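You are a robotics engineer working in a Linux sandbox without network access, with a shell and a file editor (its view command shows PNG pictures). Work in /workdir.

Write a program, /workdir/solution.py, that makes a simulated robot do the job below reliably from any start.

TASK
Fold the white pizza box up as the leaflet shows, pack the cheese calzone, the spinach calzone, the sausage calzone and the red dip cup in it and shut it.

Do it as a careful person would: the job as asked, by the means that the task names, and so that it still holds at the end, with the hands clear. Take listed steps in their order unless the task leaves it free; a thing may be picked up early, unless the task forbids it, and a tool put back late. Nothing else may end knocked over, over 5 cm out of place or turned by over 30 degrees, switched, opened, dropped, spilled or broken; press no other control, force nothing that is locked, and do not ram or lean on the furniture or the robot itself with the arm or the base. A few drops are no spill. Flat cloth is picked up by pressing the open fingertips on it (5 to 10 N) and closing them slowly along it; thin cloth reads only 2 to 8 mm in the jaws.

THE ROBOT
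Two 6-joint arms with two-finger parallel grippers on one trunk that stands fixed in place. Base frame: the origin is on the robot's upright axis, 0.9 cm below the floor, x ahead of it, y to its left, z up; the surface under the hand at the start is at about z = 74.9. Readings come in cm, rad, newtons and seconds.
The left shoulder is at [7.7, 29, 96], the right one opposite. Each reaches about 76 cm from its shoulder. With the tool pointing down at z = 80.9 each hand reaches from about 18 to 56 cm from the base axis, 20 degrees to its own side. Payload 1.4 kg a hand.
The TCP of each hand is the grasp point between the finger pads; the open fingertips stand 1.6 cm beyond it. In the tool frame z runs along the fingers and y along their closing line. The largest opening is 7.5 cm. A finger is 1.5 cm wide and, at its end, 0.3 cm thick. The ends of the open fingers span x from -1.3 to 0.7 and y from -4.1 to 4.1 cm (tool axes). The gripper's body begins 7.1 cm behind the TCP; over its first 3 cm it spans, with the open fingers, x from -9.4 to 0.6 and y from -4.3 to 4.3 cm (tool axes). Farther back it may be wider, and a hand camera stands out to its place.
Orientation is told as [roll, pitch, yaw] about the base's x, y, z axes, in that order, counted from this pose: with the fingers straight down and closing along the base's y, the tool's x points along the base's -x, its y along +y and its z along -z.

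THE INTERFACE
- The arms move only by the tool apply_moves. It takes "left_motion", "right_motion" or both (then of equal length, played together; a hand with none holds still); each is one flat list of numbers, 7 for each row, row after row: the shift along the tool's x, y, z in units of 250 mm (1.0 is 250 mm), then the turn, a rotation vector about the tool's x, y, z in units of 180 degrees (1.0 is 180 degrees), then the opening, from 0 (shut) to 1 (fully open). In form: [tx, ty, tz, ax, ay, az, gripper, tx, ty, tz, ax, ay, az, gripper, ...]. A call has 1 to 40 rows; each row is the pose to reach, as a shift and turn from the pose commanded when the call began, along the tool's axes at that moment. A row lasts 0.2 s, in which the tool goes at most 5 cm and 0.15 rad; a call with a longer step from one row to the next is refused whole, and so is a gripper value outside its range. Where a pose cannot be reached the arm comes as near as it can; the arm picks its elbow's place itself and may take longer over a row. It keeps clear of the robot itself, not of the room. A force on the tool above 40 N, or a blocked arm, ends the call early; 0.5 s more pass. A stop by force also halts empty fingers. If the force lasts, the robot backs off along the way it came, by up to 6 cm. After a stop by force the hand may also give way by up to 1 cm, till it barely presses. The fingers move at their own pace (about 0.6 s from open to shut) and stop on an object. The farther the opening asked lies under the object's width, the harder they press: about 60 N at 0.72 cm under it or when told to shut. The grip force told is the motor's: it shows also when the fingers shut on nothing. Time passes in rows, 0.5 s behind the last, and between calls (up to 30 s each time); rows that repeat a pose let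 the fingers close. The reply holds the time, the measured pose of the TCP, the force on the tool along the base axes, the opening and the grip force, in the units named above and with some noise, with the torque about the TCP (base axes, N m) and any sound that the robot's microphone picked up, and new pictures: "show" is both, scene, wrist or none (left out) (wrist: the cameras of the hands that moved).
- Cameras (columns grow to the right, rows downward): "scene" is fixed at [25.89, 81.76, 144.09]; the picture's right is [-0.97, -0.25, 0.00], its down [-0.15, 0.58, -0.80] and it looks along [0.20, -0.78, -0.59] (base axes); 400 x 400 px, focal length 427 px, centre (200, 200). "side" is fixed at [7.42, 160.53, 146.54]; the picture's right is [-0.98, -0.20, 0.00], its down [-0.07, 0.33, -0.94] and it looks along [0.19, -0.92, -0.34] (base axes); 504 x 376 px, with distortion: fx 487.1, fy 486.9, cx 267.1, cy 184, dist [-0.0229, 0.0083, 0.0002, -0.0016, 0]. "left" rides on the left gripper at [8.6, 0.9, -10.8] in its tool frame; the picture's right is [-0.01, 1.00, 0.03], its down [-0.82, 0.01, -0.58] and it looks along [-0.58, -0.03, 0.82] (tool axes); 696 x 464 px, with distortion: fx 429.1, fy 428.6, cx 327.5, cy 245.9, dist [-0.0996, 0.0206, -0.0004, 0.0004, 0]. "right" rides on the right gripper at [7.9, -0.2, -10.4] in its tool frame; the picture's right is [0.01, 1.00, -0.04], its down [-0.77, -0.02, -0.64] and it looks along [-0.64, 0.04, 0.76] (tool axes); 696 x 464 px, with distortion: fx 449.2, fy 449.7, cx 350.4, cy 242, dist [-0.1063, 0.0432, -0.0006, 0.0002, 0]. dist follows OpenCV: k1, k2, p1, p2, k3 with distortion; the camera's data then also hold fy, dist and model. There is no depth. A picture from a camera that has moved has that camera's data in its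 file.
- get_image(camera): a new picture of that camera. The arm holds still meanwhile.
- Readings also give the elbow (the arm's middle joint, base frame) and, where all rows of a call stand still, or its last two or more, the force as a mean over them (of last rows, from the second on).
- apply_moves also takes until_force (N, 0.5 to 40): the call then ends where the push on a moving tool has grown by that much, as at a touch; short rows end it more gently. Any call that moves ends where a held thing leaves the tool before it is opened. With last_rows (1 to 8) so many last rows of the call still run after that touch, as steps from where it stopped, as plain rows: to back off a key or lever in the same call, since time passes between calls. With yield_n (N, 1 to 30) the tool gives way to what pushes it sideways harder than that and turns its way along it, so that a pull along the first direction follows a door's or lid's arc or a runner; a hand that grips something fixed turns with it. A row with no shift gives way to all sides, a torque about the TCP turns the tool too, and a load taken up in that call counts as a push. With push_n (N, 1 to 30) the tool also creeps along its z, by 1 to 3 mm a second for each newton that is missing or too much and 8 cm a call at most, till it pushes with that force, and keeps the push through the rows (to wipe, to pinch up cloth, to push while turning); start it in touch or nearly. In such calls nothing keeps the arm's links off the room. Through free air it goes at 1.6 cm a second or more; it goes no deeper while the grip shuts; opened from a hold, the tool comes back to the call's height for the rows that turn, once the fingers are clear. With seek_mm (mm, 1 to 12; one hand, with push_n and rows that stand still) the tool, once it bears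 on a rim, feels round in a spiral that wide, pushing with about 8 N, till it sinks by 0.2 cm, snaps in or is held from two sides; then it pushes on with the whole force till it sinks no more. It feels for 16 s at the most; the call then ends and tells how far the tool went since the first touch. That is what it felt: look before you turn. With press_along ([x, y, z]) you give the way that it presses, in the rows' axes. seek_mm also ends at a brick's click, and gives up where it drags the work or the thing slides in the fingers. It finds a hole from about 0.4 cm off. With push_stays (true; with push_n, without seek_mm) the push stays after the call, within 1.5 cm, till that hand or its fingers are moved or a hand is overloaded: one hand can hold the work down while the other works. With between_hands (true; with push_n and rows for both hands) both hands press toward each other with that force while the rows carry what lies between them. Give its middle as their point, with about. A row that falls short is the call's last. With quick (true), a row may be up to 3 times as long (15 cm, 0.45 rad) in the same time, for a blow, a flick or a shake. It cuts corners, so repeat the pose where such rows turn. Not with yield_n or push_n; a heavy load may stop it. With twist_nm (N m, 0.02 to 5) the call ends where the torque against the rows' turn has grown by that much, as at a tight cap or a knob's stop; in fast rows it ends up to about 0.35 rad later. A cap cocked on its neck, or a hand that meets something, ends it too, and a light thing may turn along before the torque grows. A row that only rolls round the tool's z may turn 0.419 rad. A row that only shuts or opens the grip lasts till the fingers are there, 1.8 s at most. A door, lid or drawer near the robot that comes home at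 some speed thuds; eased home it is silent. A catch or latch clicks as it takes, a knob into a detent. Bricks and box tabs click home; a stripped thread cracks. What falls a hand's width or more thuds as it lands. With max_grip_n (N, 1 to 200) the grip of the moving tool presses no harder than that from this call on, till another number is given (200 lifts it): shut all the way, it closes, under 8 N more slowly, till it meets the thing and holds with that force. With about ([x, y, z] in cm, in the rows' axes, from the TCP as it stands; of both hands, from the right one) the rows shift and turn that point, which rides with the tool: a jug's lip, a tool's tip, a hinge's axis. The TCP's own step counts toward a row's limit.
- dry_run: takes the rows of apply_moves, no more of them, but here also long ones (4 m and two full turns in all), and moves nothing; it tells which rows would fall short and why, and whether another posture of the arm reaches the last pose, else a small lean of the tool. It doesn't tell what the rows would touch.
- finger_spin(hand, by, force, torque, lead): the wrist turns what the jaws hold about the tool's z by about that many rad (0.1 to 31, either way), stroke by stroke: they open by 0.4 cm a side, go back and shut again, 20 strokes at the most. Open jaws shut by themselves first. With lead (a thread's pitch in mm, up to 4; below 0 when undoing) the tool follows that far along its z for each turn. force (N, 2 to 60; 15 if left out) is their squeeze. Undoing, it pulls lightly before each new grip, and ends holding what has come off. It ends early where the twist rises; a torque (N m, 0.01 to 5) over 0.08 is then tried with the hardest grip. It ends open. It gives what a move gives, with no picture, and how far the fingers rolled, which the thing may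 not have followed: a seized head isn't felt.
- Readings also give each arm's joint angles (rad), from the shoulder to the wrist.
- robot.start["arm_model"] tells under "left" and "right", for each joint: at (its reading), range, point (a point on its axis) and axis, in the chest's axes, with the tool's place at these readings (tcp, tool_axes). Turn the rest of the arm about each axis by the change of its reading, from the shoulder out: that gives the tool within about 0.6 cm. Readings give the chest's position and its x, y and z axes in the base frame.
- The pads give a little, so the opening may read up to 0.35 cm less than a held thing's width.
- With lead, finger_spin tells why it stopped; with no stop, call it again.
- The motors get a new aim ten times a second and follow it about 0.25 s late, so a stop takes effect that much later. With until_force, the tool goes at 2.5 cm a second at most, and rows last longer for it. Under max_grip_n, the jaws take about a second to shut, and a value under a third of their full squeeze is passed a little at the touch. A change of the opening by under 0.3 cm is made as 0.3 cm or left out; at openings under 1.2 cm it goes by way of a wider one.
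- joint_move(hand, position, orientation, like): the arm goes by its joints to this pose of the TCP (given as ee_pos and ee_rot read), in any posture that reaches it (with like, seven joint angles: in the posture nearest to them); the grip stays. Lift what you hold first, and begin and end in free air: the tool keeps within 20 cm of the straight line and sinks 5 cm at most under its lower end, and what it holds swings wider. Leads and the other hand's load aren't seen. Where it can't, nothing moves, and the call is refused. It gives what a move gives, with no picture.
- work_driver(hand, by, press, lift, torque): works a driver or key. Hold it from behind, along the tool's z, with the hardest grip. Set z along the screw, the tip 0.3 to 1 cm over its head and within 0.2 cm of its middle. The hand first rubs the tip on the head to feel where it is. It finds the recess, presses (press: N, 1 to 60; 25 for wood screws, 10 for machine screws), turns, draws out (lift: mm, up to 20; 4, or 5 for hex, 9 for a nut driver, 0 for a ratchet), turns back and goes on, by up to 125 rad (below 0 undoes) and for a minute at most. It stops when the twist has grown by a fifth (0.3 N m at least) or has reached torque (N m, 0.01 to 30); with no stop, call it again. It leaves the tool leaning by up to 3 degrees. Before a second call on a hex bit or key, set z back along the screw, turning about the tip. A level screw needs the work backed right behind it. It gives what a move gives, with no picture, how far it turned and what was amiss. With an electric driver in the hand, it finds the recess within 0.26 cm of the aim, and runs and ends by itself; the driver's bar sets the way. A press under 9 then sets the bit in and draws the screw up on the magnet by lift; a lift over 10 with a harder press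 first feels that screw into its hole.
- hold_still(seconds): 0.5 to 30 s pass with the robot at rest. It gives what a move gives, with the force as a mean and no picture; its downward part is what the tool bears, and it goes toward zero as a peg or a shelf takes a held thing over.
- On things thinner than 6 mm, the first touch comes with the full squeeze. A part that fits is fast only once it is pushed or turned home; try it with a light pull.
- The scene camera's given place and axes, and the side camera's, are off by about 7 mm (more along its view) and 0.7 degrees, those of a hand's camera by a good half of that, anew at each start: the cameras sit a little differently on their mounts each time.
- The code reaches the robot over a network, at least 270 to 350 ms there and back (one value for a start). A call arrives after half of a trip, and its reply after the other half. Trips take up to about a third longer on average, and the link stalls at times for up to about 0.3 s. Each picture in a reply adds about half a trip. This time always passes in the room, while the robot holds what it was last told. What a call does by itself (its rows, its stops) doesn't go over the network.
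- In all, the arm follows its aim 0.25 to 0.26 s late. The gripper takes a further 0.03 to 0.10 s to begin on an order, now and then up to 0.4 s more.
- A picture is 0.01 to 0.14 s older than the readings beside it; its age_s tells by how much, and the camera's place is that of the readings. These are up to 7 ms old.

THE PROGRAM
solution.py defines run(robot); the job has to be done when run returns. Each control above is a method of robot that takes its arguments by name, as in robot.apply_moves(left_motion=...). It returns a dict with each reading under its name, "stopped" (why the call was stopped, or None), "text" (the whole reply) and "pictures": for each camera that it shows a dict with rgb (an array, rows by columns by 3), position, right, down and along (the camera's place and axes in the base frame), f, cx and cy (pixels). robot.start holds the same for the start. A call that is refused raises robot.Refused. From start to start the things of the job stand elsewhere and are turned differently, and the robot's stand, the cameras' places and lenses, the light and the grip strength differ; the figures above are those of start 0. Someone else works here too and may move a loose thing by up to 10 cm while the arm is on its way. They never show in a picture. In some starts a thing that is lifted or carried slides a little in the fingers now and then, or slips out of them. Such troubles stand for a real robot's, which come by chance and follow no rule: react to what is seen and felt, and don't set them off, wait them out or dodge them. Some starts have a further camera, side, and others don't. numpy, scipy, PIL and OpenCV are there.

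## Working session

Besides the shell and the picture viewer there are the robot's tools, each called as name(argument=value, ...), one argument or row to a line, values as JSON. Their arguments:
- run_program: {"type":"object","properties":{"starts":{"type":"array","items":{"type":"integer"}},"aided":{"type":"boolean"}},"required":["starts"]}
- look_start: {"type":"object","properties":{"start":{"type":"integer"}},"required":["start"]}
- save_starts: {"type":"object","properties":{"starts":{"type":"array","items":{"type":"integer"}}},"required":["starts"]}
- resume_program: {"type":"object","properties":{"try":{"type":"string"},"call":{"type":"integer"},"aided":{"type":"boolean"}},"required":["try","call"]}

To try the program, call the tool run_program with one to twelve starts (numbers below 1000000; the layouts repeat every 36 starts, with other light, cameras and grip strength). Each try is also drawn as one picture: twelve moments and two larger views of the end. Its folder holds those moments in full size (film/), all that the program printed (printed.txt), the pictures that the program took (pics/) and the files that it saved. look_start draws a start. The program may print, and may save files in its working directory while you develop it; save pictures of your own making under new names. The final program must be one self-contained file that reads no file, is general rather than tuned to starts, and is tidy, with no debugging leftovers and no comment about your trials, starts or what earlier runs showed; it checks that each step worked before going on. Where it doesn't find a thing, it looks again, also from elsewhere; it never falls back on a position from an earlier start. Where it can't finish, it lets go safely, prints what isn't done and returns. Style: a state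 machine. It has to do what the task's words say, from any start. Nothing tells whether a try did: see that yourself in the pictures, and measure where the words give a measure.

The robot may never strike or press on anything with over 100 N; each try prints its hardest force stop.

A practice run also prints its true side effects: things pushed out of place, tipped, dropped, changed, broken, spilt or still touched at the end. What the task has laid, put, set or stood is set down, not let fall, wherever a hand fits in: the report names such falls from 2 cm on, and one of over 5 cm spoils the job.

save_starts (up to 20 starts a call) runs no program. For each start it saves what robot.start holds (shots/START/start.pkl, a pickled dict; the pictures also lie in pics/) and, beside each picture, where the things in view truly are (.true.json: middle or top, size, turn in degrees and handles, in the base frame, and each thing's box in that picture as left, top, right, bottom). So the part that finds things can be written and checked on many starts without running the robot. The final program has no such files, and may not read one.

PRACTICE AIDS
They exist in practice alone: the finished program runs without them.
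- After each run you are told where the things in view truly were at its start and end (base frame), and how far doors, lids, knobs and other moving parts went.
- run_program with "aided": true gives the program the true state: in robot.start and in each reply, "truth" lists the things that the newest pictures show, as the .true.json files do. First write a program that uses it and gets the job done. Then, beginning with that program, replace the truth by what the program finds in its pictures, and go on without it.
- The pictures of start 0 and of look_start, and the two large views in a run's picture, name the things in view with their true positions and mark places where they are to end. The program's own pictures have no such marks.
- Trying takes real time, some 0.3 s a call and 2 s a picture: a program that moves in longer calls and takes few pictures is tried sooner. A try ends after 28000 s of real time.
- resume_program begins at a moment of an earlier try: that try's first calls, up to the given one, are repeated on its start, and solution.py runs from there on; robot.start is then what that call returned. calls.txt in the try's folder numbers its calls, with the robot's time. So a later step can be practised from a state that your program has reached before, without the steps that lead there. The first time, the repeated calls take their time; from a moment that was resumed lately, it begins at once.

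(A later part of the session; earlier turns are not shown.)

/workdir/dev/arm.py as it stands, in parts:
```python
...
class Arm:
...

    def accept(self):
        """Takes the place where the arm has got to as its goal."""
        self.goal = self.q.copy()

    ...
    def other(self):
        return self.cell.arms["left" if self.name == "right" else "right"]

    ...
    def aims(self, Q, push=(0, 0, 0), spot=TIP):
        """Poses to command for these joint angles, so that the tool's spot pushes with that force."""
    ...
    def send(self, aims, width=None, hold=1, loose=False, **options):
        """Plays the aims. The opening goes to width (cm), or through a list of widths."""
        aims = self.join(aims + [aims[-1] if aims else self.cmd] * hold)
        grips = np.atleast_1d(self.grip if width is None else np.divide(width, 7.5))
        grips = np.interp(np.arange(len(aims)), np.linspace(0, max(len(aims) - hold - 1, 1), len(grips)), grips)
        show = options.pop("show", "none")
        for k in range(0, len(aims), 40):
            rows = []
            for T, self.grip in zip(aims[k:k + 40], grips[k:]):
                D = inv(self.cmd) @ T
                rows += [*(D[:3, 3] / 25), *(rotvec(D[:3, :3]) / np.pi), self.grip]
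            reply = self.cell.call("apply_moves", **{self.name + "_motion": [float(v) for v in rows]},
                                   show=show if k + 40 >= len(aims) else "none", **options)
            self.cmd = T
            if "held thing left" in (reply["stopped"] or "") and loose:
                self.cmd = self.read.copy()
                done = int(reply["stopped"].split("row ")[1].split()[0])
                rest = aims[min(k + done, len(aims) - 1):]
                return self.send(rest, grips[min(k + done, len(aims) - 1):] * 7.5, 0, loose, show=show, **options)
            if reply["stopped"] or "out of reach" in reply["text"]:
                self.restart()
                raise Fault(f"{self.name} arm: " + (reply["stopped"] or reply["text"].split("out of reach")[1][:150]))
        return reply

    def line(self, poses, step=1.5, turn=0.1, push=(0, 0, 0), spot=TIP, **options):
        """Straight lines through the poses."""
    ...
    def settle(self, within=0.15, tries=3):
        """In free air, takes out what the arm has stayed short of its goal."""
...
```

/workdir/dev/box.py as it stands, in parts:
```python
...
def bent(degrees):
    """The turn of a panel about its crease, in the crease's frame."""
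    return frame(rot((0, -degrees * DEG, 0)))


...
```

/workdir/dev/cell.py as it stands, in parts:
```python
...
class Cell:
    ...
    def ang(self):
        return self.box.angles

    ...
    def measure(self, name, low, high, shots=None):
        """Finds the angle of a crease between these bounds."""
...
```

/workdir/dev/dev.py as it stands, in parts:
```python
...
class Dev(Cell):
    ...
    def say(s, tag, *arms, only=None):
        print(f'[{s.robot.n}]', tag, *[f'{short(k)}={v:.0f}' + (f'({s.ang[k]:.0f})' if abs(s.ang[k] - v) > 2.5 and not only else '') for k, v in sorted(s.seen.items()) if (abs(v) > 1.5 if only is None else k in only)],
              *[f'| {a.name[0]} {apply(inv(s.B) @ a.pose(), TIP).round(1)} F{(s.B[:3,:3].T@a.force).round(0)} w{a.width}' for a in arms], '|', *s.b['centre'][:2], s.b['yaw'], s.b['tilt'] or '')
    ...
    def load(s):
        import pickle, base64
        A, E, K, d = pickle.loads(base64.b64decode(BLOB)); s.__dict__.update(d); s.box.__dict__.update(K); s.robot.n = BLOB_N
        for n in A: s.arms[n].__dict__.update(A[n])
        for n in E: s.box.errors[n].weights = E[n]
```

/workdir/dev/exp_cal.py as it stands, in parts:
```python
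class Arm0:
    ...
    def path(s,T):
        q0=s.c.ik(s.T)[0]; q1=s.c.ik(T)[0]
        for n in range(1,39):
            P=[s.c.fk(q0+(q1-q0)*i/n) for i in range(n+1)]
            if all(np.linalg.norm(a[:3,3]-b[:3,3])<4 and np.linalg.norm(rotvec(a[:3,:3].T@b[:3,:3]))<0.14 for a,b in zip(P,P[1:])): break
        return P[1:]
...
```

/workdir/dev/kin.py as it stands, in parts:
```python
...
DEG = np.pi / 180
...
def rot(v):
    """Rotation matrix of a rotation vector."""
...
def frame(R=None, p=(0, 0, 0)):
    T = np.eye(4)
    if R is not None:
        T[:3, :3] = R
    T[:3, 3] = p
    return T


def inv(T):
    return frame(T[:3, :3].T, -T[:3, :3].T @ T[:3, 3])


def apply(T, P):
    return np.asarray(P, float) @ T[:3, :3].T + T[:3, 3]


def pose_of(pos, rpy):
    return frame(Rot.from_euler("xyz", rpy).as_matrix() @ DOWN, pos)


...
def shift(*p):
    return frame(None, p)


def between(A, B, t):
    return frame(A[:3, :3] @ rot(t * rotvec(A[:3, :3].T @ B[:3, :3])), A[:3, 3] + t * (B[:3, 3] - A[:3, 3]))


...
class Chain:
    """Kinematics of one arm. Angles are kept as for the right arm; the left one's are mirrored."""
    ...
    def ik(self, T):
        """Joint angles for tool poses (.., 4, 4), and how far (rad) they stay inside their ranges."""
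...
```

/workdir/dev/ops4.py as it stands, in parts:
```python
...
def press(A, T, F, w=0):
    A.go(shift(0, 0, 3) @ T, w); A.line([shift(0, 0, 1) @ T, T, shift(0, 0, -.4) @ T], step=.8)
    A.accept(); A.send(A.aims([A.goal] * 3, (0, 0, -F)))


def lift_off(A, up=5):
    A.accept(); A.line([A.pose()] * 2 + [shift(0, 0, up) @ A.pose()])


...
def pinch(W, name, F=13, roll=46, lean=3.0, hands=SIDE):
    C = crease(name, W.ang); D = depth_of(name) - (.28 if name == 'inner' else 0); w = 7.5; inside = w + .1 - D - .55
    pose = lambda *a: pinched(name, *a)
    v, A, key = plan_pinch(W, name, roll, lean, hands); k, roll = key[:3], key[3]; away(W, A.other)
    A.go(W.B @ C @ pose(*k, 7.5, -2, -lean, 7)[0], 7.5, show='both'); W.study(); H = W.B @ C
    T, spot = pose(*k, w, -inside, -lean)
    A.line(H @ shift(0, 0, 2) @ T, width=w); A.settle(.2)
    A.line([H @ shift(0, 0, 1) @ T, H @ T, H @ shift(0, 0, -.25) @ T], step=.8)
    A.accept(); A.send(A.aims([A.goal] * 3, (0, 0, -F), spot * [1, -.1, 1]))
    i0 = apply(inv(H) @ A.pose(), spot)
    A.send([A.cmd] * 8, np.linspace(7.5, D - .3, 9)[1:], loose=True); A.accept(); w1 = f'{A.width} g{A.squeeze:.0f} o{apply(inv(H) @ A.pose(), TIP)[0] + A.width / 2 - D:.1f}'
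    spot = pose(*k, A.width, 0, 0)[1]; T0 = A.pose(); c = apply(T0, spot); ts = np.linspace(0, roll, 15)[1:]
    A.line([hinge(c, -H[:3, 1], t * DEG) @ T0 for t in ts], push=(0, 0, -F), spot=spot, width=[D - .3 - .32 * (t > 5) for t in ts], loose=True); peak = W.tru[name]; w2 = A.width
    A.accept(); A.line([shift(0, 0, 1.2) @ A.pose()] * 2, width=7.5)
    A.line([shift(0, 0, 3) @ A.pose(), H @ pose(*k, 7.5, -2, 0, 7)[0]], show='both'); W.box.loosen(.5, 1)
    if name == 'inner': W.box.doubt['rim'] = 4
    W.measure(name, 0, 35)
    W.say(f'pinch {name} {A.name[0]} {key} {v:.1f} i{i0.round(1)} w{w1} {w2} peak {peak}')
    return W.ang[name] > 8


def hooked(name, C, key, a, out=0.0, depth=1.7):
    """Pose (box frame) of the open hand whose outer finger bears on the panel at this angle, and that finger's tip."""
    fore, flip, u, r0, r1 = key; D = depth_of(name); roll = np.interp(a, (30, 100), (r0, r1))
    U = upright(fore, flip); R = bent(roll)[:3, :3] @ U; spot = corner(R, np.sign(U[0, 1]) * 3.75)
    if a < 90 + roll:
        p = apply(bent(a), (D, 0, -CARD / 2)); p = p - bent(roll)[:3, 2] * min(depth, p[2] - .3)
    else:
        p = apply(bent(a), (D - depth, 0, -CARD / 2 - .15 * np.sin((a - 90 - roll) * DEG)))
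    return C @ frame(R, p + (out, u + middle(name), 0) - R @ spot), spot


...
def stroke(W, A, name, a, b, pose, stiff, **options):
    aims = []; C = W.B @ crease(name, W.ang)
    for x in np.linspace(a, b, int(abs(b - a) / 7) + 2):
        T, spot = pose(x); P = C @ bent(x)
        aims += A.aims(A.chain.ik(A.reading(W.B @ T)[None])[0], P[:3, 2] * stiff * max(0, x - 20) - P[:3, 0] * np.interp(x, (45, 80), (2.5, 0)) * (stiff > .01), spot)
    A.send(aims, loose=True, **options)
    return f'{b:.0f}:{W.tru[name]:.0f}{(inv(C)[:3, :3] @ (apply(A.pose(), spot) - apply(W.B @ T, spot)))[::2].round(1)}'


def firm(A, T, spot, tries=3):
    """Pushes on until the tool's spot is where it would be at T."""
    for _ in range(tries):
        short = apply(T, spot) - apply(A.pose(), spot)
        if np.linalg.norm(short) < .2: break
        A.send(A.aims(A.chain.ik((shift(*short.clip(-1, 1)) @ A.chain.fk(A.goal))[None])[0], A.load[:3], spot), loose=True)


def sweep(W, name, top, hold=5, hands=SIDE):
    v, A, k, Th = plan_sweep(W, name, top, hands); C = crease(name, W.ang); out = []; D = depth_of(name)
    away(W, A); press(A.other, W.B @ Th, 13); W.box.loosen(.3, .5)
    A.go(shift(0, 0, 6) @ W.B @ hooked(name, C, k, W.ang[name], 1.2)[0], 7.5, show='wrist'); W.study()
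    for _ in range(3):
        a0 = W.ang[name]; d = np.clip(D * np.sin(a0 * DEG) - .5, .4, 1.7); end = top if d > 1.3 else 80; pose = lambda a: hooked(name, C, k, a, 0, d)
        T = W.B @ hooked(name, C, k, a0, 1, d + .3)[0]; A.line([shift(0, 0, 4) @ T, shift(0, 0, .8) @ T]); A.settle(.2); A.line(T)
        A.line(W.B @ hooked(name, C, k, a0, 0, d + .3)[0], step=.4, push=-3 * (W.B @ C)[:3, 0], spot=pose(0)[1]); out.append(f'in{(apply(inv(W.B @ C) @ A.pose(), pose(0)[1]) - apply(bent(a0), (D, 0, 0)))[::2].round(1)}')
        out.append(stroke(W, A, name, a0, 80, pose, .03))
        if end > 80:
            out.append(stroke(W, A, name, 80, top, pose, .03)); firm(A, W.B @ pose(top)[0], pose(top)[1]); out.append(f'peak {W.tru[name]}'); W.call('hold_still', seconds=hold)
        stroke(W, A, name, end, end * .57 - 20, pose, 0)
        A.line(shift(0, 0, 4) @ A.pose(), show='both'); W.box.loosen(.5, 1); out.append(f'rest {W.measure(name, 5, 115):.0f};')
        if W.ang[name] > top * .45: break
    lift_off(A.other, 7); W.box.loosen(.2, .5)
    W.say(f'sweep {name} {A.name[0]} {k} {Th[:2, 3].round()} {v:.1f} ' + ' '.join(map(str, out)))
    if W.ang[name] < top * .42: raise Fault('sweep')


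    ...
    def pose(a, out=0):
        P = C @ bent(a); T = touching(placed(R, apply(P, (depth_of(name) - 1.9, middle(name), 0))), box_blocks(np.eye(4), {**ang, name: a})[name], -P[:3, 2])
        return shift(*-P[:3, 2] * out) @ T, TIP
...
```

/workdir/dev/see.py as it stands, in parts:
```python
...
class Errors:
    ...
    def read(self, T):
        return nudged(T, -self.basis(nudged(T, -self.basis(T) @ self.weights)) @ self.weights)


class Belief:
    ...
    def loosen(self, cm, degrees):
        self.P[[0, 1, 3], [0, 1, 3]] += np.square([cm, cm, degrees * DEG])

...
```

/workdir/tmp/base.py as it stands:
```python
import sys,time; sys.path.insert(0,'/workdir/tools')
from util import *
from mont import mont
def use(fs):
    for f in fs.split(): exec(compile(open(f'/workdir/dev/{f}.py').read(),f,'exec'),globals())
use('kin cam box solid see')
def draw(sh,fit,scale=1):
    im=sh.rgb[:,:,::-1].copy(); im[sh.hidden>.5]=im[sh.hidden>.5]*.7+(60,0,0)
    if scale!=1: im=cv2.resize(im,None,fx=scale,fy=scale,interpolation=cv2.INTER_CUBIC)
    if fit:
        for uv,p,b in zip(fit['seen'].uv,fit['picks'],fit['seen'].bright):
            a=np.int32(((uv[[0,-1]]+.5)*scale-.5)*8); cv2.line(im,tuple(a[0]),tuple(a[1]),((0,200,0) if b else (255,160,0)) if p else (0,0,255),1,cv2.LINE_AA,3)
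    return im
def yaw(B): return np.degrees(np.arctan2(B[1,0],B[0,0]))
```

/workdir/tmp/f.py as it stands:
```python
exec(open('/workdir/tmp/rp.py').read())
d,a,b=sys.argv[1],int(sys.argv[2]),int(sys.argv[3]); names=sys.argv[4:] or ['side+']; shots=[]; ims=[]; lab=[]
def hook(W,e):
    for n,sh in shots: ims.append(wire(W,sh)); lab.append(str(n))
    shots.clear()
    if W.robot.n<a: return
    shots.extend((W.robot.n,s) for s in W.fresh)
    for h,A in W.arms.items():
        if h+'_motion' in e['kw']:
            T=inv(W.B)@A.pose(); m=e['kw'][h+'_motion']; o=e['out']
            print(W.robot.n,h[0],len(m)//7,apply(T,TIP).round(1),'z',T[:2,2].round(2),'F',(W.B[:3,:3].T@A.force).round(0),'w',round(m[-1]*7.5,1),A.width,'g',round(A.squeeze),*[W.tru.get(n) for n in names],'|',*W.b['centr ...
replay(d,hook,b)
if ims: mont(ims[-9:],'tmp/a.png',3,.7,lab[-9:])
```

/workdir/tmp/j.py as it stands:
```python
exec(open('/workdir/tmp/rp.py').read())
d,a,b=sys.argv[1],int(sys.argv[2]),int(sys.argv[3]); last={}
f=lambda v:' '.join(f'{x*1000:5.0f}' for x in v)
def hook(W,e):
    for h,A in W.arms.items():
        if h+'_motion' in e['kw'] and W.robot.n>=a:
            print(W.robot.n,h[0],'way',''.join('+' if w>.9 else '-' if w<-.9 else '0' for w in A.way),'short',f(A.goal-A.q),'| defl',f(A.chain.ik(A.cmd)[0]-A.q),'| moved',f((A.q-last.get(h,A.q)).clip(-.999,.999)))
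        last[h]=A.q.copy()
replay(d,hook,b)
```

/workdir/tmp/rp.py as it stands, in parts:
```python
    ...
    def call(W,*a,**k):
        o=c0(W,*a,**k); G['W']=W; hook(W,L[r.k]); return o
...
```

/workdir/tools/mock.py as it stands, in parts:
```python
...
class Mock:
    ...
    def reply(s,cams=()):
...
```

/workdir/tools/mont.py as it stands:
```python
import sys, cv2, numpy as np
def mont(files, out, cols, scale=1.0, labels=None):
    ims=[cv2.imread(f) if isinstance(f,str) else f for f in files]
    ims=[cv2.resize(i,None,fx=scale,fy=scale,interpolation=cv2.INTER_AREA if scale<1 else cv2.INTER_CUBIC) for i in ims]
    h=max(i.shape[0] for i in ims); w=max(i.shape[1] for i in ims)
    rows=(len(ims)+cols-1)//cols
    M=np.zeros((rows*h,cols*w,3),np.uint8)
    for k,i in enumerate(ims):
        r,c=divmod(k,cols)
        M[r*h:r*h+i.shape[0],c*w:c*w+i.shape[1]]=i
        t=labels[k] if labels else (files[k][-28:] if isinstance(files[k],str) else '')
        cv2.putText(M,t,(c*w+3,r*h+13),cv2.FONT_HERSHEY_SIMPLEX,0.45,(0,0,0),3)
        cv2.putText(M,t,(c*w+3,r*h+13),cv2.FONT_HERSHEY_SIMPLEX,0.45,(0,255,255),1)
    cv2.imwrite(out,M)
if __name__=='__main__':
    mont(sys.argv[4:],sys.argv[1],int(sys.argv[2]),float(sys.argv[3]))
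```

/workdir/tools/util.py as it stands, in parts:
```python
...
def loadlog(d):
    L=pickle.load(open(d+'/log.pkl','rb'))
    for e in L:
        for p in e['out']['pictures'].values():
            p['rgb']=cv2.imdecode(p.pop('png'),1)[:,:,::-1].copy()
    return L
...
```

```bash
cd /workdir && sed -i "s|f(A.chain.ik(A.cmd)\[0\]-A.q)|f(A.chain.ik(A.cmd@(lambda r:frame(rot(r[3:6]*np.pi),r[:3]*25))(np.array(e['kw'][h+'_motion'][-7:])))[0]-A.q)|" tmp/j.py && python3 tmp/j.py 034 1 64 | grep -v "^1[5-7]\|^2[3-7]\|^3[01]" | cut -c1-102 | grep " r "; python3 - <<'E'
import sys; sys.path.insert(0,'/workdir/tools')
from util import *
L=loadlog('/workdir/runs/034_start18')
for n in (11,19,32,33,41,49): print(n,[l for l in L[n]['out']['text'].split('\n') if not l.startswith(('left_','chest','right_ee','clock','right_g','right_ft'))])
E
```

```text
2 r way --+--+ short    -5     4    -3    -2    -2     3 | defl   -10   -18    11   -21   -19    16 | 
8 r way ++-+++ short    -8    -2     1     4    -0     4 | defl    -2    21   -18    22    18    17 | 
9 r way +++-0- short     1    -2     5   -10    -2    -8 | defl     6    22    19   -30   -13   -21 | 
10 r way --+--+ short    -1    -3    -3    -1    -0    10 | defl    -7   -35    12   -20   -19    23 |
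11 r way --++-- short    -1     4     2    -4    -1   -10 | defl    -6   -19    18    13   -18   -23 |
19 r way -+-+-- short    -1    -8     6    24     2    -2 | defl    -6     7   -14    41   -15   -14 |
32 r way ++---- short    22   -34    50     0    -1    11 | defl    27    -4    25   -26   -19    -2 |
33 r way 0++--0 short    27   -30    14   -26    10    13 | defl    29    -0    34   -52    -8    19 |
34 r way +-+-++ short    26   -21    -1    -5     6    15 | defl    32   -59    31   -49    24    28 |
35 r way +-+-++ short    15   -16     2    17     0     5 | defl    39   -72    33   -32    23    31 |
36 r way +-++++ short     1    -3    -1    -4    -7     3 | defl    38   -73    32    20    17    33 |
37 r way +++-++ short     2    -8    -3     4    -4    -1 | defl    39     4    30   -30    19    30 |
38 r way -+-+-- short    21   -14    12   -18    33     7 | defl    -3    -5   -18   -12    77   -22 |
39 r way -+-+-- short     9   -20    -7   -49    51     1 | defl    -7   -11   -37   -40    71   -20 |
40 r way +++-++ short    15    -6    -4    -4     0    13 | defl    52     6    29   -38    24    43 |
41 r way ---++- short    35     1    24     2     1    19 | defl    30   -70    -1    27    24     6 |
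42 r way +++--- short     0   -13    -9     2    -3    25 | defl    37    -1    24   -32   -12    11 |
43 r way +----+ short     1     7    10    10    -0     4 | defl    38   -62   -14   -21   -12    35 |
44 r way ++++-+ short    -1     3    -5    -1     5     0 | defl    37     3    20    24    -7    34 |
45 r way +++--+ short     0     2    -7   -10     5     1 | defl    38     2    17   -33    -8    35 |
46 r way -+-+-- short    25     3     1   -28    32    -0 | defl     1    -0   -21   -24    71   -11 |
47 r way -+-+-- short    18    -6    -1   -30    30    -7 | defl     2    -9   -22   -22    46   -11 |
48 r way +++-++ short     8    -6     8   -14     3     9 | defl    46    -6    33   -37    27    43 |
49 r way ---+0- short    36    -3     6     4     5     6 | defl    31   -66   -10    28    10    10 |
50 r way 0++--- short    38    -0     7   -11     5     9 | defl    34    -0    30   -31    -8    14 |
51 r way +++-++ short    11    -3    -4    27    -4     6 | defl    51    -3    26    -2    20    41 |
52 r way ++-+-+ short    -2    -2     8    15    -0     1 | defl    46    -5    -6    37    -9    40 |
53 r way ++++-+ short    -3    -2    15   -10    -0    -2 | defl    43    -7    41    30    -9    38 |
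54 r way +++--+ short    -3     6    15   -17     5    -2 | defl    43     2    42   -31    -3    39 |
55 r way -+-+-- short    53     0    22    -6   -16    10 | defl    30    -8     9     9    26     9 |
56 r way -+-+-- short    48    -2    17    -5   -31     4 | defl    32   -10     3    15   -12     8 |
57 r way -+-0-- short    47   -24    20   -34   -54    16 | defl    29    -9    18    -2   -12    12 |
58 r way +--+++ short    -1   -32    12   -30   -49    14 | defl    31   -79    11    12    23    37 |
59 r way -0-+-- short    52   -29    19   -32   -51    14 | defl    33   -62    18    10   -10    10 |
60 r way ++--++ short    -1   -21    15   -24   -49    15 | defl    32    -2    12   -31    22    38 |
62 r way +-+-++ short    -5    -9    12   -27    -4     1 | defl    42   -73    40   -43    17    43 |
63 r way +--++0 short    -2    -6     9   -20     2    -1 | defl    45   -71     3    14    23    40 |
11 ['right_contact_force: [4.2, -2.0, 1.2]', 'right_joint angles: [-0.583, -0.089, 0.0, 1.909, 1.1, 1.578, -0.065]', 'right_elbow: [5.68, -29.8, 122.31]', "right joints allow a turn about the tool's z of: [2.269, -2.094]"]
19 ['right_contact_force: [-4.4, 1.4, -3.6]', 'right_joint angles: [-0.578, -0.07, 0.0, 1.696, 1.271, 1.581, -0.063]', 'right_elbow: [6.11, -30.11, 122.29]', "right joints allow a turn about the tool's z of: [2.269, -2.094]", 'stops so far: 1, the hardest at 40 N']
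32 ['right_contact_force: [0.4, -0.2, 3.3]', 'right_joint angles: [1.105, 0.684, 0.0, 1.642, 0.063, 1.356, -0.351]', 'right_elbow: [14.42, -13.3, 116.49]', "right joints allow a turn about the tool's z of: [2.443, -1.571]", 'stops so far: 1, the hardest at 40 N']
33 ['right_contact_force: [-0.3, -0.2, 3.7]', 'right_joint angles: [1.096, 0.791, 0.0, 1.703, -0.054, 1.339, -0.347]', 'right_elbow: [15.52, -11.5, 114.6]', "right joints allow a turn about the tool's z of: [2.443, -0.698]", 'stops so far: 1, the hardest at 40 N']
41 ['right_contact_force: [0.0, 0.4, -1.8]', 'right_joint angles: [1.047, 0.681, 0.0, 1.63, 0.08, 1.332, -0.387]', 'right_elbow: [15.29, -13.89, 116.51]', "right joints allow a turn about the tool's z of: [2.443, -1.571]", 'stops so far: 1, the hardest at 40 N']
49 ['right_contact_force: [-0.8, -0.4, -2.8]', 'right_joint angles: [1.033, 0.695, 0.0, 1.665, 0.051, 1.3, -0.405]', 'right_elbow: [15.71, -13.81, 116.29]', "right joints allow a turn about the tool's z of: [2.443, -1.571]", 'stops so far: 1, the hardest at 40 N']
```

View /workdir/runs/034_start18/film/09_134s.png

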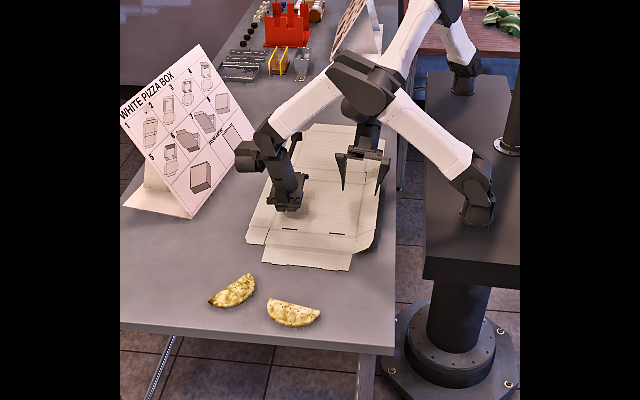

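```bash
cd /workdir && python3 - <<'E'
import sys,glob,pickle; sys.path.insert(0,'/workdir/tools')
seen=set()
for d in sorted(glob.glob('runs/0[23]*/log.pkl')):
    for e in pickle.load(open(d,'rb')):
        s=e['out'].get('stopped')
        if s:
            k=s.split('):')[1][:25]
            if k not in seen: seen.add(k); print(d,e['n'],s, '\n   TEXT:',e['out']['text'].split('chest axes')[1][60:])
E
cat > tmp/j3.py <<'E'
exec(open('/workdir/tmp/base.py').read())
L=loadlog('/workdir/runs/034_start18'); h='right'; ch=Chain(h,L[0]['out']['arm_model'][h]); rd=lambda o:pose_of(o[h+'_ee_pos'],o[h+'_ee_rot']); cmd=rd(L[0]['out'])
for e in L[1:52]:
    o=e['out']
    if h+'_motion' in e['kw']:
        r=np.array(e['kw'][h+'_motion'][-7:]); cmd=cmd@frame(rot(r[3:6]*np.pi),r[:3]*25)
        if e['n'] in (11,19,32,33,34,35,36,41,49,50): print(e['n'],((ch.ik(cmd)[0]-ch.ik(rd(o))[0])*1000).round())
    if o.get('stopped'): cmd=rd(o)
E
python3 tmp/j3.py
```

```text
runs/024_start17/log.pkl 40 stopped in row 6 (left hand): the held thing left the tool; the commanded pose is now the measured one 
   TEXT: d in row 6 (left hand): the held thing left the tool; the commanded pose is now the measured one
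runs/025_start17/log.pkl 25 stopped in row 5 (left hand): the force on the tool passed its limit at 46 N (the readings are from after the stop); the commanded pose is now the measured one 
   TEXT: so far: 1, the hardest at 46 N
stopped in row 5 (left hand): the force on the tool passed its limit at 46 N (the readings are from after the stop); the commanded pose is now the measured one
11 [ -6. -19.  18.  13. -18. -23.]
19 [  4.  22. -28.  26.   5.   9.]
32 [ -9.  29.  13. -25. -23. -25.]
33 [ -9.  34.  17. -48. -12.  -6.]
34 [ -5. -25.  17. -48.  18.   4.]
35 [  1. -38.  21. -32.  17.   8.]
36 [  1. -39.  20.  20.  12.  10.]
41 [ -5. -36. -14.  27.  21. -16.]
49 [ -4. -32. -25.  30.   7. -13.]
50 [ -3.  35.  12. -24. -11. -12.]
```

```bash
cd /workdir && python3 - <<'E'
s=open('dev/arm.py').read()
s=s.replace("""            self.cmd = T
            if "held""","""            self.cmd = T
            if reply["stopped"]:
                self.other.resume()
            if "held""")
s=s.replace("""    def accept(self):""","""    def resume(self):
        \"\"\"A stop cancels the commands of both arms; one that was pressing takes its push up again.\"\"\"
        before, self.cmd = self.cmd, self.read.copy()
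        if self.load.any():
            self.send([between(self.cmd, before, 0.5), before])

    def accept(self):""")
open('dev/arm.py','w').write(s)
s=open('dev/ops4.py').read()
s=s.replace("""    A.accept(); A.send(A.aims([A.goal] * 3, (0, 0, -F), spot * [1, -.1, 1]))
    i0 = apply(inv(H) @ A.pose(), spot)
    A.send([A.cmd] * 8, np.linspace(7.5, D - .3, 9)[1:], loose=True); A.accept();""","""    A.accept(); A.send(A.aims([A.goal] * 2, (0, 0, -5), spot * [1, -.1, 1]))
    i0 = apply(inv(H) @ A.pose(), spot)
    A.send([A.cmd] * 8, np.linspace(7.5, D - .3, 9)[1:], loose=True); A.accept(); A.send(A.aims([A.goal] * 3, (0, 0, -F), spot * [1, .5, 1]));""")
s=s.replace("T = W.B @ hooked(name, C, k, a0, 1, d + .3)[0]; A.line([shift(0, 0, 4) @ T, shift(0, 0, .8) @ T]); A.settle(.2); A.line(T)",
"T = W.B @ hooked(name, C, k, a0, 1.2, d + .3)[0]; A.line(shift(0, 0, d + 2) @ T); A.settle(.4); A.line(T, step=.8)")
open('dev/ops4.py','w').write(s)
E
./mk kin cam box solid see arm cell dev ops4 e10
```

```text
(no output)
```

run_program(
  starts=[18],
  aided=true,
)

```text
start 18: the program ran to its end; ended at 134 s after 46 calls; force stops 0; side effects: none; picture: runs/035_start18/film.png
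truly, at the start (base frame, cm): white pizza box middle [39.9, 17.2, 74.6], turned 179.0 degrees; cheese calzone middle [41.4, 52.7, 75.5], turned -9.0 degrees; white pizza box inside top [39.9, 17.0, 74.7], turned 179.0 degrees; spinach calzone middle [53.3, 48.8, 75.5], turned 56.0 degrees; sausage calzone middle [35.0, -42.9, 75.5], turned 136.0 degrees; red dip cup middle [29.2, -29.8, 75.7], turned 164.0 degrees; white pizza box right front ear middle [27.4, 30.8, 74.6], turned to -0.0 degrees (shut 90.0, open 0.0); white pizza box right side middle [27.1, 17.5, 74.6], turned to 0.0 degrees (shut 90.0, open 0.0); white pizza box front wall middle [40.2, 30.5, 74.6], turned to -0.0 degrees (shut 90.0, open 0.0); white pizza box wall top middle [40.3, 33.5, 74.6], turned to -0.0 degrees (shut 90.0, open 0.0); white pizza box inner wall middle [40.4, 36.4, 74.6], turned to 0.0 degrees (shut 90.0, open 0.0); white pizza box lid flap middle [39.0, -21.3, 74.6], turned to 0.0 degrees (shut 90.0, open 0.0); white pizza box right back ear middle [26.8, 4.3, 74.6], turned to 0.0 degrees (shut 90.0, open 0.0); white pizza box left front ear middle [53.0, 30.1, 74.6], turned to -0.0 degrees (shut 90.0, open 0.0); white pizza box back wall middle [39.6, 3.9, 74.6], turned to -0.0 degrees (shut 90.0, open 0.0); white pizza box left side middle [52.7, 16.9, 74.6], turned to 0.0 degrees (shut 90.0, open 0.0)
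truly, at the end (base frame, cm): white pizza box middle [40.4, 17.1, 74.6], turned 178.0 degrees; cheese calzone middle [41.4, 52.7, 75.5], turned -9.0 degrees; white pizza box inside top [40.4, 17.0, 74.7], turned 178.0 degrees; spinach calzone middle [53.3, 48.8, 75.5], turned 56.0 degrees; sausage calzone middle [35.0, -42.9, 75.5], turned 136.0 degrees; red dip cup middle [29.2, -29.8, 75.7], turned 164.0 degrees; white pizza box right side middle [27.7, 17.5, 75.2], turned to 13.3 degrees (shut 90.0, open 0.0); white pizza box left side middle [53.3, 16.8, 74.6], turned to 0.0 degrees (shut 90.0, open 0.0); white pizza box right back ear middle [27.3, 4.3, 75.2], turned to 0.1 degrees (shut 90.0, open 0.0); white pizza box right front ear middle [28.1, 30.8, 75.2], turned to -0.0 degrees (shut 90.0, open 0.0); white pizza box back wall middle [40.1, 3.8, 74.6], turned to 0.0 degrees (shut 90.0, open 0.0); white pizza box left back ear middle [52.9, 3.5, 74.6], turned to 0.0 degrees (shut 90.0, open 0.0); white pizza box front wall middle [40.8, 30.5, 74.6], turned to 0.0 degrees (shut 90.0, open 0.0); white pizza box left front ear middle [53.6, 30.0, 74.6], turned to 0.0 degrees (shut 90.0, open 0.0); white pizza box wall top middle [40.9, 33.5, 74.6], turned to -0.0 degrees (shut 90.0, open 0.0); white pizza box inner wall middle [41.0, 36.4, 74.6], turned to -0.0 degrees (shut 90.0, open 0.0)
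truly, parts that move: white pizza box right front ear turns from 90 (shut) to 0 (open) degrees: -0 at the start, -0 to -0 on the way, -0 at the end; white pizza box right side turns from 90 (shut) to 0 (open) degrees: 0 at the start, 0 to 34 on the way, 13.3 at the end; white pizza box front wall turns from 90 (shut) to 0 (open) degrees: -0 at the start, -0 to -0 on the way, 0 at the end; white pizza box wall top turns from 90 (shut) to 0 (open) degrees: -0 at the start, -0 to -0 on the way, -0 at the end; white pizza box inner wall turns from 90 (shut) to 0 (open) degrees: 0 at the start, 0 to 0 on the way, -0 at the end; white pizza box lid flap turns from 90 (shut) to 0 (open) degrees: 0 at the start, 0 to 0 on the way, 0 at the end; white pizza box right back ear turns from 90 (shut) to 0 (open) degrees: 0 at the start, 0 to 0.1 on the way, 0.1 at the end; white pizza box left front ear turns from 90 (shut) to 0 (open) degrees: -0 at the start, -0 to -0 on the way, 0 at the end
[20] pinch side+ l (0, -1, 0, 36) 0.5 i[-1.6 -0.1  0.3] w5.13 g4 o-0.1 4.81 peak 34.0 side+=11 | 40.4 17.2 178.0 
[46] sweep side+ r (-40, 1, 0, -3, -5) [-6.  0.] 0.7 in[-0.2 -0.1] 80:14[-1.  -0.3] rest 15; in[-0.3 -0.4] 80:14[-1.1  0.1] rest 15; in[-0.3 -0.5] 80:13[-0.9  0. ] rest 15; side+=13 | 40.4 17.1 178.0 
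Traceback (most recent call last):
  File "solution.py", line 1286, in run
    main(r)
  File "solution.py", line 1251, in main
    sweep(W, name, 145)
  File "solution.py", line 1199, in sweep
    if W.ang[name] < top * .42: raise Fault('sweep')
<run_path>.Fault: sweep
calls 46 cpu 7.3
```

```bash
cd /workdir && python3 tmp/f.py 035 15 46; python3 tmp/j.py 035 24 40 | cut -c1-102
```

```text
15 l 3 [12.4 -0.8  0.2] z [-0.05 -0.  ] F [-2.  1.  7.] w 7.5 7.5 g 0 0.0 | 39.9 17.2  
16 l 9 [12.6 -0.9  0.2] z [-0.04 -0.01] F [-0.  1.  7.] w 5.0 5.13 g 4 0.6 | 40.4 17.2  
17 l 4 [12.8 -0.7  0.1] z [-0.04 -0.  ] F [-1.  1. 13.] w 5.0 5.13 g 4 0.4 | 40.4 17.2  
18 l 18 [12.  -1.3  1.1] z [ 0.53 -0.03] F [ 3. -1.  9.] w 4.7 4.81 g 9 34.0 | 40.4 17.2  
19 l 3 [12.6 -1.3  2.4] z [ 0.56 -0.03] F [-1.  2. -2.] w 7.5 7.5 g 0 10.6 | 40.4 17.2  
20 l 10 [12.2 -0.9  7. ] z [ 0.01 -0.  ] F [-5.  2. -1.] w 7.5 7.5 g 0 10.6 | 40.4 17.2  
21 l 29 [-6.1  0.8  3.5] z [0.18 0.18] F [ 6.  1. -0.] w 0.0 0.0 g 41 10.6 | 40.4 17.2  
22 l 7 [-6.1  0.9  0.6] z [0.18 0.19] F [1. 1. 3.] w 0.0 0.0 g 41 10.6 | 40.4 17.2  
23 l 4 [-6.   0.7  0.2] z [0.18 0.18] F [-2.  1. 14.] w 0.0 0.0 g 42 10.6 | 40.4 17.2  
24 r 28 [13.2 -0.4  6.7] z [-0.04 -0.65] F [2. 4. 1.] w 7.5 7.5 g 0 10.6 | 40.4 17.2  
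25 r 3 [13.3  0.2  2.6] z [-0.03 -0.63] F [-0.  0.  2.] w 7.5 7.5 g 0 10.6 | 40.4 17.2  
26 r 3 [12.8 -0.6  3.8] z [-0.04 -0.65] F [-1. -1. -1.] w 7.5 7.5 g 0 10.6 | 40.4 17.2  
27 r 2 [13.  -0.5  3.6] z [-0.04 -0.65] F [1. 5. 1.] w 7.5 7.5 g 0 10.6 | 40.4 17.2  
28 r 5 [12.9 -0.5  1.2] z [-0.04 -0.65] F [-0. -1.  2.] w 7.5 7.5 g 0 10.6 | 40.4 17.2  
29 r 5 [11.4 -0.6  1.4] z [-0.05 -0.65] F [6. 5. 2.] w 7.5 7.5 g 0 11.2 | 40.4 17.2  
30 r 12 [ 6.5 -0.3  5.2] z [-0.09 -0.65] F [3. 4. 0.] w 7.5 7.5 g 0 13.8 | 40.4 17.2  
31 r 10 [11.  -0.4  2.6] z [-0.04 -0.65] F [ 0. -1.  1.] w 7.5 7.5 g 0 13.8 | 40.4 17.2  
32 r 5 [10.7 -0.7  6.8] z [-0.05 -0.66] F [-1. -2. -2.] w 7.5 7.5 g 0 13.8 | 40.4 17.2  
33 r 4 [12.5 -0.6  3.9] z [-0.04 -0.64] F [-2.  0.  1.] w 7.5 7.5 g 0 13.8 | 40.4 17.2  
34 r 2 [12.7 -0.3  3.6] z [-0.04 -0.64] F [-3. -4. -1.] w 7.5 7.5 g 0 13.8 | 40.4 17.2  
35 r 5 [12.7 -0.3  1. ] z [-0.04 -0.64] F [-1.  0.  2.] w 7.5 7.5 g 0 13.8 | 40.4 17.2  
36 r 5 [11.3 -0.7  1.6] z [-0.05 -0.65] F [5. 6. 2.] w 7.5 7.5 g 0 13.9 | 40.4 17.2  
37 r 12 [ 6.4 -0.3  5.1] z [-0.09 -0.65] F [ 4.  3. -0.] w 7.5 7.5 g 0 13.6 | 40.4 17.2  
38 r 10 [11.2 -0.3  2. ] z [-0.04 -0.65] F [-1. -0.  3.] w 7.5 7.5 g 0 13.6 | 40.4 17.2  
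39 r 4 [11.  -0.5  6.4] z [-0.05 -0.65] F [-0.  1. -2.] w 7.5 7.5 g 0 13.6 | 40.4 17.2  
40 r 4 [12.9 -0.2  3.6] z [-0.04 -0.64] F [-0. -0.  2.] w 7.5 7.5 g 0 13.6 | 40.4 17.2  
41 r 5 [12.8 -0.3  0.9] z [-0.04 -0.65] F [-1.  1.  2.] w 7.5 7.5 g 0 13.6 | 40.4 17.2  
42 r 5 [11.2 -0.8  1.5] z [-0.05 -0.65] F [6. 4. 2.] w 7.5 7.5 g 0 14.2 | 40.4 17.2  
43 r 12 [ 6.5 -0.6  5.1] z [-0.08 -0.66] F [ 3.  3. -1.] w 7.5 7.5 g 0 13.3 | 40.4 17.1  
44 r 10 [11.  -0.3  2. ] z [-0.04 -0.65] F [-0.  1.  4.] w 7.5 7.5 g 0 13.3 | 40.4 17.1  
45 r 4 [10.7 -0.6  6.3] z [-0.04 -0.65] F [-0.  1. -2.] w 7.5 7.5 g 0 13.3 | 40.4 17.1  
46 l 9 [-6.6  1.   7.1] z [0.18 0.2 ] F [ 1. -0. -3.] w 0.0 0.0 g 41 13.3 | 40.4 17.1  
24 r way ++---- short    -4     1   -10    11     2    -6 | defl     1    31   -35   -15   -16   -19 |
25 r way +++--+ short    -3    -4   -14    -4     1    -0 | defl     3    26     5   -30   -17    13 |
26 r way +----+ short    -1    11    -1     4     0     0 | defl     3   -27   -25   -25   -16    13 |
27 r way ++-+-+ short    -3     7    -3     2     1    -5 | defl    -0    33   -28    26   -15     7 |
28 r way +++--+ short    -2     7    -5     9     2    -5 | defl     1    33     1   -17   -15     7 |
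29 r way -+-+-- short    -1    13    -3     5   -10    -3 | defl   -25    36   -33    10    25   -31 |
30 r way -+-+-- short     9    -9    -2    27   -19     1 | defl    -7    15   -33    36    -7   -21 |
31 r way +++-++ short     3     5     2    -1    -1     4 | defl     6    32     9   -26    17    17 |
32 r way 0--++0 short     3    -2     4    12    -3     3 | defl     1   -30   -22    36    15     0 |
33 r way +++-++ short     3    -5    16    -8     0     3 | defl     5    21    23   -33    18    16 |
34 r way +-+-++ short     1    -2    -4     6    -2    -1 | defl     6   -30    17   -27    17    14 |
35 r way +++-++ short    -0     5    -2    -1    -3    -4 | defl     5    26    18   -34    15    12 |
36 r way -+-+-- short    -0    15     1     2    -6    -3 | defl   -25    33   -29     7    29   -31 |
37 r way -+-+-- short    11    -2     4    14   -17     7 | defl    -6    17   -26    24    -5   -15 |
38 r way +++-++ short     1     9   -10     5    -1    -2 | defl     6    31    11   -28    18    14 |
39 r way 0--+++ short     1     1    10    -3    -2    -0 | defl     5   -27   -15    21    17    15 |
40 r way +++-++ short    -1     2   -13    10    -1     1 | defl     4    24     8   -22    17    16 |
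```

```bash
cd /workdir && python3 - <<'E'
s=open('dev/ops4.py').read()
a=s.index("    for _ in range(3):\n        a0 = W.ang[name]; d = np.clip"); b=s.index("    lift_off(A.other, 7); W.box.loosen(.2, .5)\n    W.say(f'sweep")
s=s[:a]+"""    for _ in range(3):
        a0 = W.ang[name]; low = D * np.sin(a0 * DEG) < 2.6; d = D * np.sin(a0 * DEG) if low else 1.9; H = W.B @ C
        pose = lambda a: hooked(name, C, k, a, 0, np.interp(a, (70, 110), (d, 1.9))); spot = pose(0)[1]
        T = W.B @ hooked(name, C, k, a0, 1.2, d)[0]; A.line(shift(0, 0, d + 2) @ T); A.settle(.5)
        if low: A.line(shift(0, 0, -.6) @ T, step=.8); A.accept(); A.send(A.aims([A.goal] * 2, (0, 0, -4), spot)); A.accept()
        else: A.line(T, step=.8); A.settle(.3)
        A.line(W.B @ pose(a0)[0], step=.4, push=-3 * H[:3, 0] - 2 * low * Z, spot=spot); out.append(f'in{(apply(inv(H) @ A.pose(), spot) - apply(bent(a0), (D, 0, 0)))[::2].round(1)}')
        out.append(stroke(W, A, name, a0, 80, pose, .03))
        out.append(stroke(W, A, name, 80, top, pose, .03)); firm(A, W.B @ pose(top)[0], pose(top)[1]); out.append(f'peak {W.tru[name]}'); W.call('hold_still', seconds=hold)
        A.accept(); A.line(shift(*H[:3, 0] * 1.5 + 6 * Z) @ A.pose(), step=1, show='both', loose=True); W.box.loosen(.5, 1); out.append(f'rest {W.measure(name, 5, 115):.0f};')
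        if W.ang[name] > top * .45: break
"""+s[b:]
s=s.replace("min(depth, p[2] - .3)","min(depth, p[2])")
open('dev/ops4.py','w').write(s)
E
./mk kin cam box solid see arm cell dev ops4 e10
```

```text
(no output)
```

run_program(
  starts=[18],
  aided=true,
)

```text
start 18: the program ran to its end; ended at 114 s after 37 calls; force stops 0; side effects: calzone box is still touched; picture: runs/036_start18/film.png
truly, at the start (base frame, cm): white pizza box middle [39.9, 17.2, 74.6], turned 179.0 degrees; cheese calzone middle [41.4, 52.7, 75.5], turned -9.0 degrees; white pizza box inside top [39.9, 17.0, 74.7], turned 179.0 degrees; spinach calzone middle [53.3, 48.8, 75.5], turned 56.0 degrees; sausage calzone middle [35.0, -42.9, 75.5], turned 136.0 degrees; red dip cup middle [29.2, -29.8, 75.7], turned 164.0 degrees; white pizza box right front ear middle [27.4, 30.8, 74.6], turned to -0.0 degrees (shut 90.0, open 0.0); white pizza box right side middle [27.1, 17.5, 74.6], turned to 0.0 degrees (shut 90.0, open 0.0); white pizza box front wall middle [40.2, 30.5, 74.6], turned to -0.0 degrees (shut 90.0, open 0.0); white pizza box wall top middle [40.3, 33.5, 74.6], turned to -0.0 degrees (shut 90.0, open 0.0); white pizza box inner wall middle [40.4, 36.4, 74.6], turned to 0.0 degrees (shut 90.0, open 0.0); white pizza box lid flap middle [39.0, -21.3, 74.6], turned to 0.0 degrees (shut 90.0, open 0.0); white pizza box right back ear middle [26.8, 4.3, 74.6], turned to 0.0 degrees (shut 90.0, open 0.0); white pizza box left front ear middle [53.0, 30.1, 74.6], turned to -0.0 degrees (shut 90.0, open 0.0); white pizza box back wall middle [39.6, 3.9, 74.6], turned to -0.0 degrees (shut 90.0, open 0.0); white pizza box left side middle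 [52.7, 16.9, 74.6], turned to 0.0 degrees (shut 90.0, open 0.0)
truly, at the end (base frame, cm): white pizza box middle [44.9, 17.0, 74.6], turned 176.0 degrees; cheese calzone middle [41.4, 52.7, 75.5], turned -9.0 degrees; white pizza box inside top [44.9, 16.9, 74.7], turned 176.0 degrees; spinach calzone middle [53.3, 48.8, 75.5], turned 56.0 degrees; sausage calzone middle [35.0, -42.9, 75.5], turned 136.0 degrees; red dip cup middle [29.2, -29.8, 75.7], turned 164.0 degrees; white pizza box right side middle [32.3, 17.9, 75.3], turned to 16.5 degrees (shut 90.0, open 0.0); white pizza box left side middle [57.7, 16.2, 74.6], turned to 0.2 degrees (shut 90.0, open 0.0); white pizza box back wall middle [44.1, 3.7, 74.6], turned to 0.0 degrees (shut 90.0, open 0.0); white pizza box front wall middle [45.8, 30.3, 74.6], turned to 0.0 degrees (shut 90.0, open 0.0); white pizza box right back ear middle [31.4, 4.6, 75.3], turned to 0.0 degrees (shut 90.0, open 0.0); white pizza box left back ear middle [56.8, 3.0, 74.6], turned to 0.0 degrees (shut 90.0, open 0.0); white pizza box right front ear middle [33.1, 31.1, 75.3], turned to -0.0 degrees (shut 90.0, open 0.0); white pizza box left front ear middle [58.6, 29.4, 74.6], turned to -0.0 degrees (shut 90.0, open 0.0); white pizza box wall top middle [46.0, 33.3, 74.6], turned to -0.0 degrees (shut 90.0, open 0.0); white pizza box inner wall middle [46.2, 36.2, 74.6], turned to 0.0 degrees (shut 90.0, open 0.0)
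truly, parts that move: white pizza box right front ear turns from 90 (shut) to 0 (open) degrees: -0 at the start, -0 to -0 on the way, -0 at the end; white pizza box right side turns from 90 (shut) to 0 (open) degrees: 0 at the start, 0 to 37.3 on the way, 16.5 at the end; white pizza box front wall turns from 90 (shut) to 0 (open) degrees: -0 at the start, -0 to 0.1 on the way, 0 at the end; white pizza box wall top turns from 90 (shut) to 0 (open) degrees: -0 at the start, -0 to -0 on the way, -0 at the end; white pizza box inner wall turns from 90 (shut) to 0 (open) degrees: 0 at the start, 0 to 0 on the way, 0 at the end; white pizza box lid flap turns from 90 (shut) to 0 (open) degrees: 0 at the start, 0 to 0 on the way, 0 at the end; white pizza box right back ear turns from 90 (shut) to 0 (open) degrees: 0 at the start, 0 to 0 on the way, 0 at the end; white pizza box left front ear turns from 90 (shut) to 0 (open) degrees: -0 at the start, -0 to -0 on the way, -0 at the end
[21] pinch side+ l (0, -1, 0, 36) 0.5 i[-1.6 -0.1  0.3] w5.06 g4 o-0.1 4.76 peak 34.9 side+=11 | 40.4 17.2 178.0 
    sweep(W, name, 145)
  File "solution.py", line 1196, in sweep
    A.accept(); A.line(shift(*H[:3, 0] * 1.5 + 6 * Z) @ A.pose(), step=1, show='both', loose=True); W.box.loosen(.5, 1); out.append(f'rest {W.measure(name, 5, 115):.0f};')
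  File "solution.py", line 790, in line
    return self.send(self.aims(Q, push, spot), **options)
  File "solution.py", line 775, in send
    raise Fault(f"{self.name} arm: " + (reply["stopped"] or reply["text"].split("out of reach")[1][:150]))
<run_path>.Fault: right arm: , approached as far as the arm can: row 7 (row 7: the arm would meet the other arm; short by 1.0 cm and 0.0 rad)
right joints allow a turn about the t
calls 37 cpu 5.6
```

```bash
cd /workdir && python3 tmp/f.py 036 24 46 | cut -c1-120
```

```text
24 l 4 [-6.   0.6  0.2] z [0.18 0.19] F [ 1.  0. 15.] w 0.0 0.0 g 40 11.1 | 40.4 17.2  
25 r 28 [13.1 -0.7  6.5] z [-0.03 -0.64] F [3. 5. 0.] w 7.5 7.5 g 0 11.1 | 40.4 17.2  
26 r 3 [13.4 -0.1  3.1] z [-0.03 -0.63] F [-1. -0.  2.] w 7.5 7.5 g 0 11.1 | 40.4 17.2  
27 r 2 [12.9 -0.5  3.5] z [-0.04 -0.65] F [1. 4. 1.] w 7.5 7.5 g 0 11.1 | 40.4 17.2  
28 r 6 [12.9 -0.4  0.4] z [-0.04 -0.65] F [1. 1. 5.] w 7.5 7.5 g 0 11.1 | 40.4 17.2  
29 r 3 [13.  -0.3  0.3] z [-0.04 -0.65] F [1. 2. 9.] w 7.5 7.5 g 0 11.1 | 40.4 17.2  
30 r 5 [11.5 -0.1  0.4] z [-0.04 -0.64] F [6. 4. 3.] w 7.5 7.5 g 0 11.3 | 40.4 17.2  
31 r 12 [10.2  0.2  3.3] z [ 0.02 -0.61] F [ 9.  5. -3.] w 7.5 7.5 g 1 37.3 | 40.4 17.2  
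32 r 12 [8.7 0.3 1.2] z [ 0.09 -0.6 ] F [11.  6.  5.] w 7.5 7.5 g 0 17.2 | 42.7 16.9  
33 r 2 [7.9 0.1 1.3] z [ 0.09 -0.58] F [11.  6.  2.] w 7.5 7.5 g 0 19.6 | 43.5 17.0  
34 r 2 [ 6.9 -0.2  1.8] z [ 0.09 -0.57] F [13.  8.  1.] w 7.5 7.5 g 0 25.6 | 44.2 17.0  
35 r 2 [ 6.  -0.4  2.1] z [ 0.09 -0.56] F [10.  6.  2.] w 7.5 7.5 g 0 29.7 | 44.9 17.0  
37 r 9 [ 6.6 -0.4  6.8] z [ 0.09 -0.57] F [-3. -2. -3.] w 7.5 7.5 g 0 16.5 | 44.9 17.0  
```

```bash
cd /workdir && python3 - <<'E'
s=open('dev/ops4.py').read()
s=s.replace("- P[:3, 0] * np.interp(x, (45, 80), (2.5, 0)) * (stiff > .01), spot)","- C[:3, 0] * np.interp(x, (20, 80), (3.5, 1.0)) * (stiff > .01), spot)")
s=s.replace("""        A.line(W.B @ pose(a0)[0], step=.4, push=-3 * H[:3, 0] - 2 * low * Z, spot=spot); out""","""        A.line(W.B @ pose(a0)[0], step=.4, push=-4 * H[:3, 0] - 1 * low * Z, spot=spot); out""")
s=s.replace("""        out.append(stroke(W, A, name, a0, 80, pose, .03))
        out.append(stroke(W, A, name, 80, top, pose, .03));""","""        if a0 < 60: out.append(stroke(W, A, name, a0, 40, pose, .03)); out.append(stroke(W, A, name, 40, 60, pose, .03))
        out.append(stroke(W, A, name, max(a0, 60), 100, pose, .03))
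        out.append(stroke(W, A, name, 100, top, pose, .03));""")
s=s.replace("press(A.other, W.B @ Th, 13)","press(A.other, W.B @ Th, 19)")
s=s.replace("np.interp(a, (70, 110), (d, 1.9))","np.interp(a, (90, 125), (d, 1.9))")
open('dev/ops4.py','w').write(s)
E
./mk kin cam box solid see arm cell dev ops4 e10
```

```text
(no output)
```

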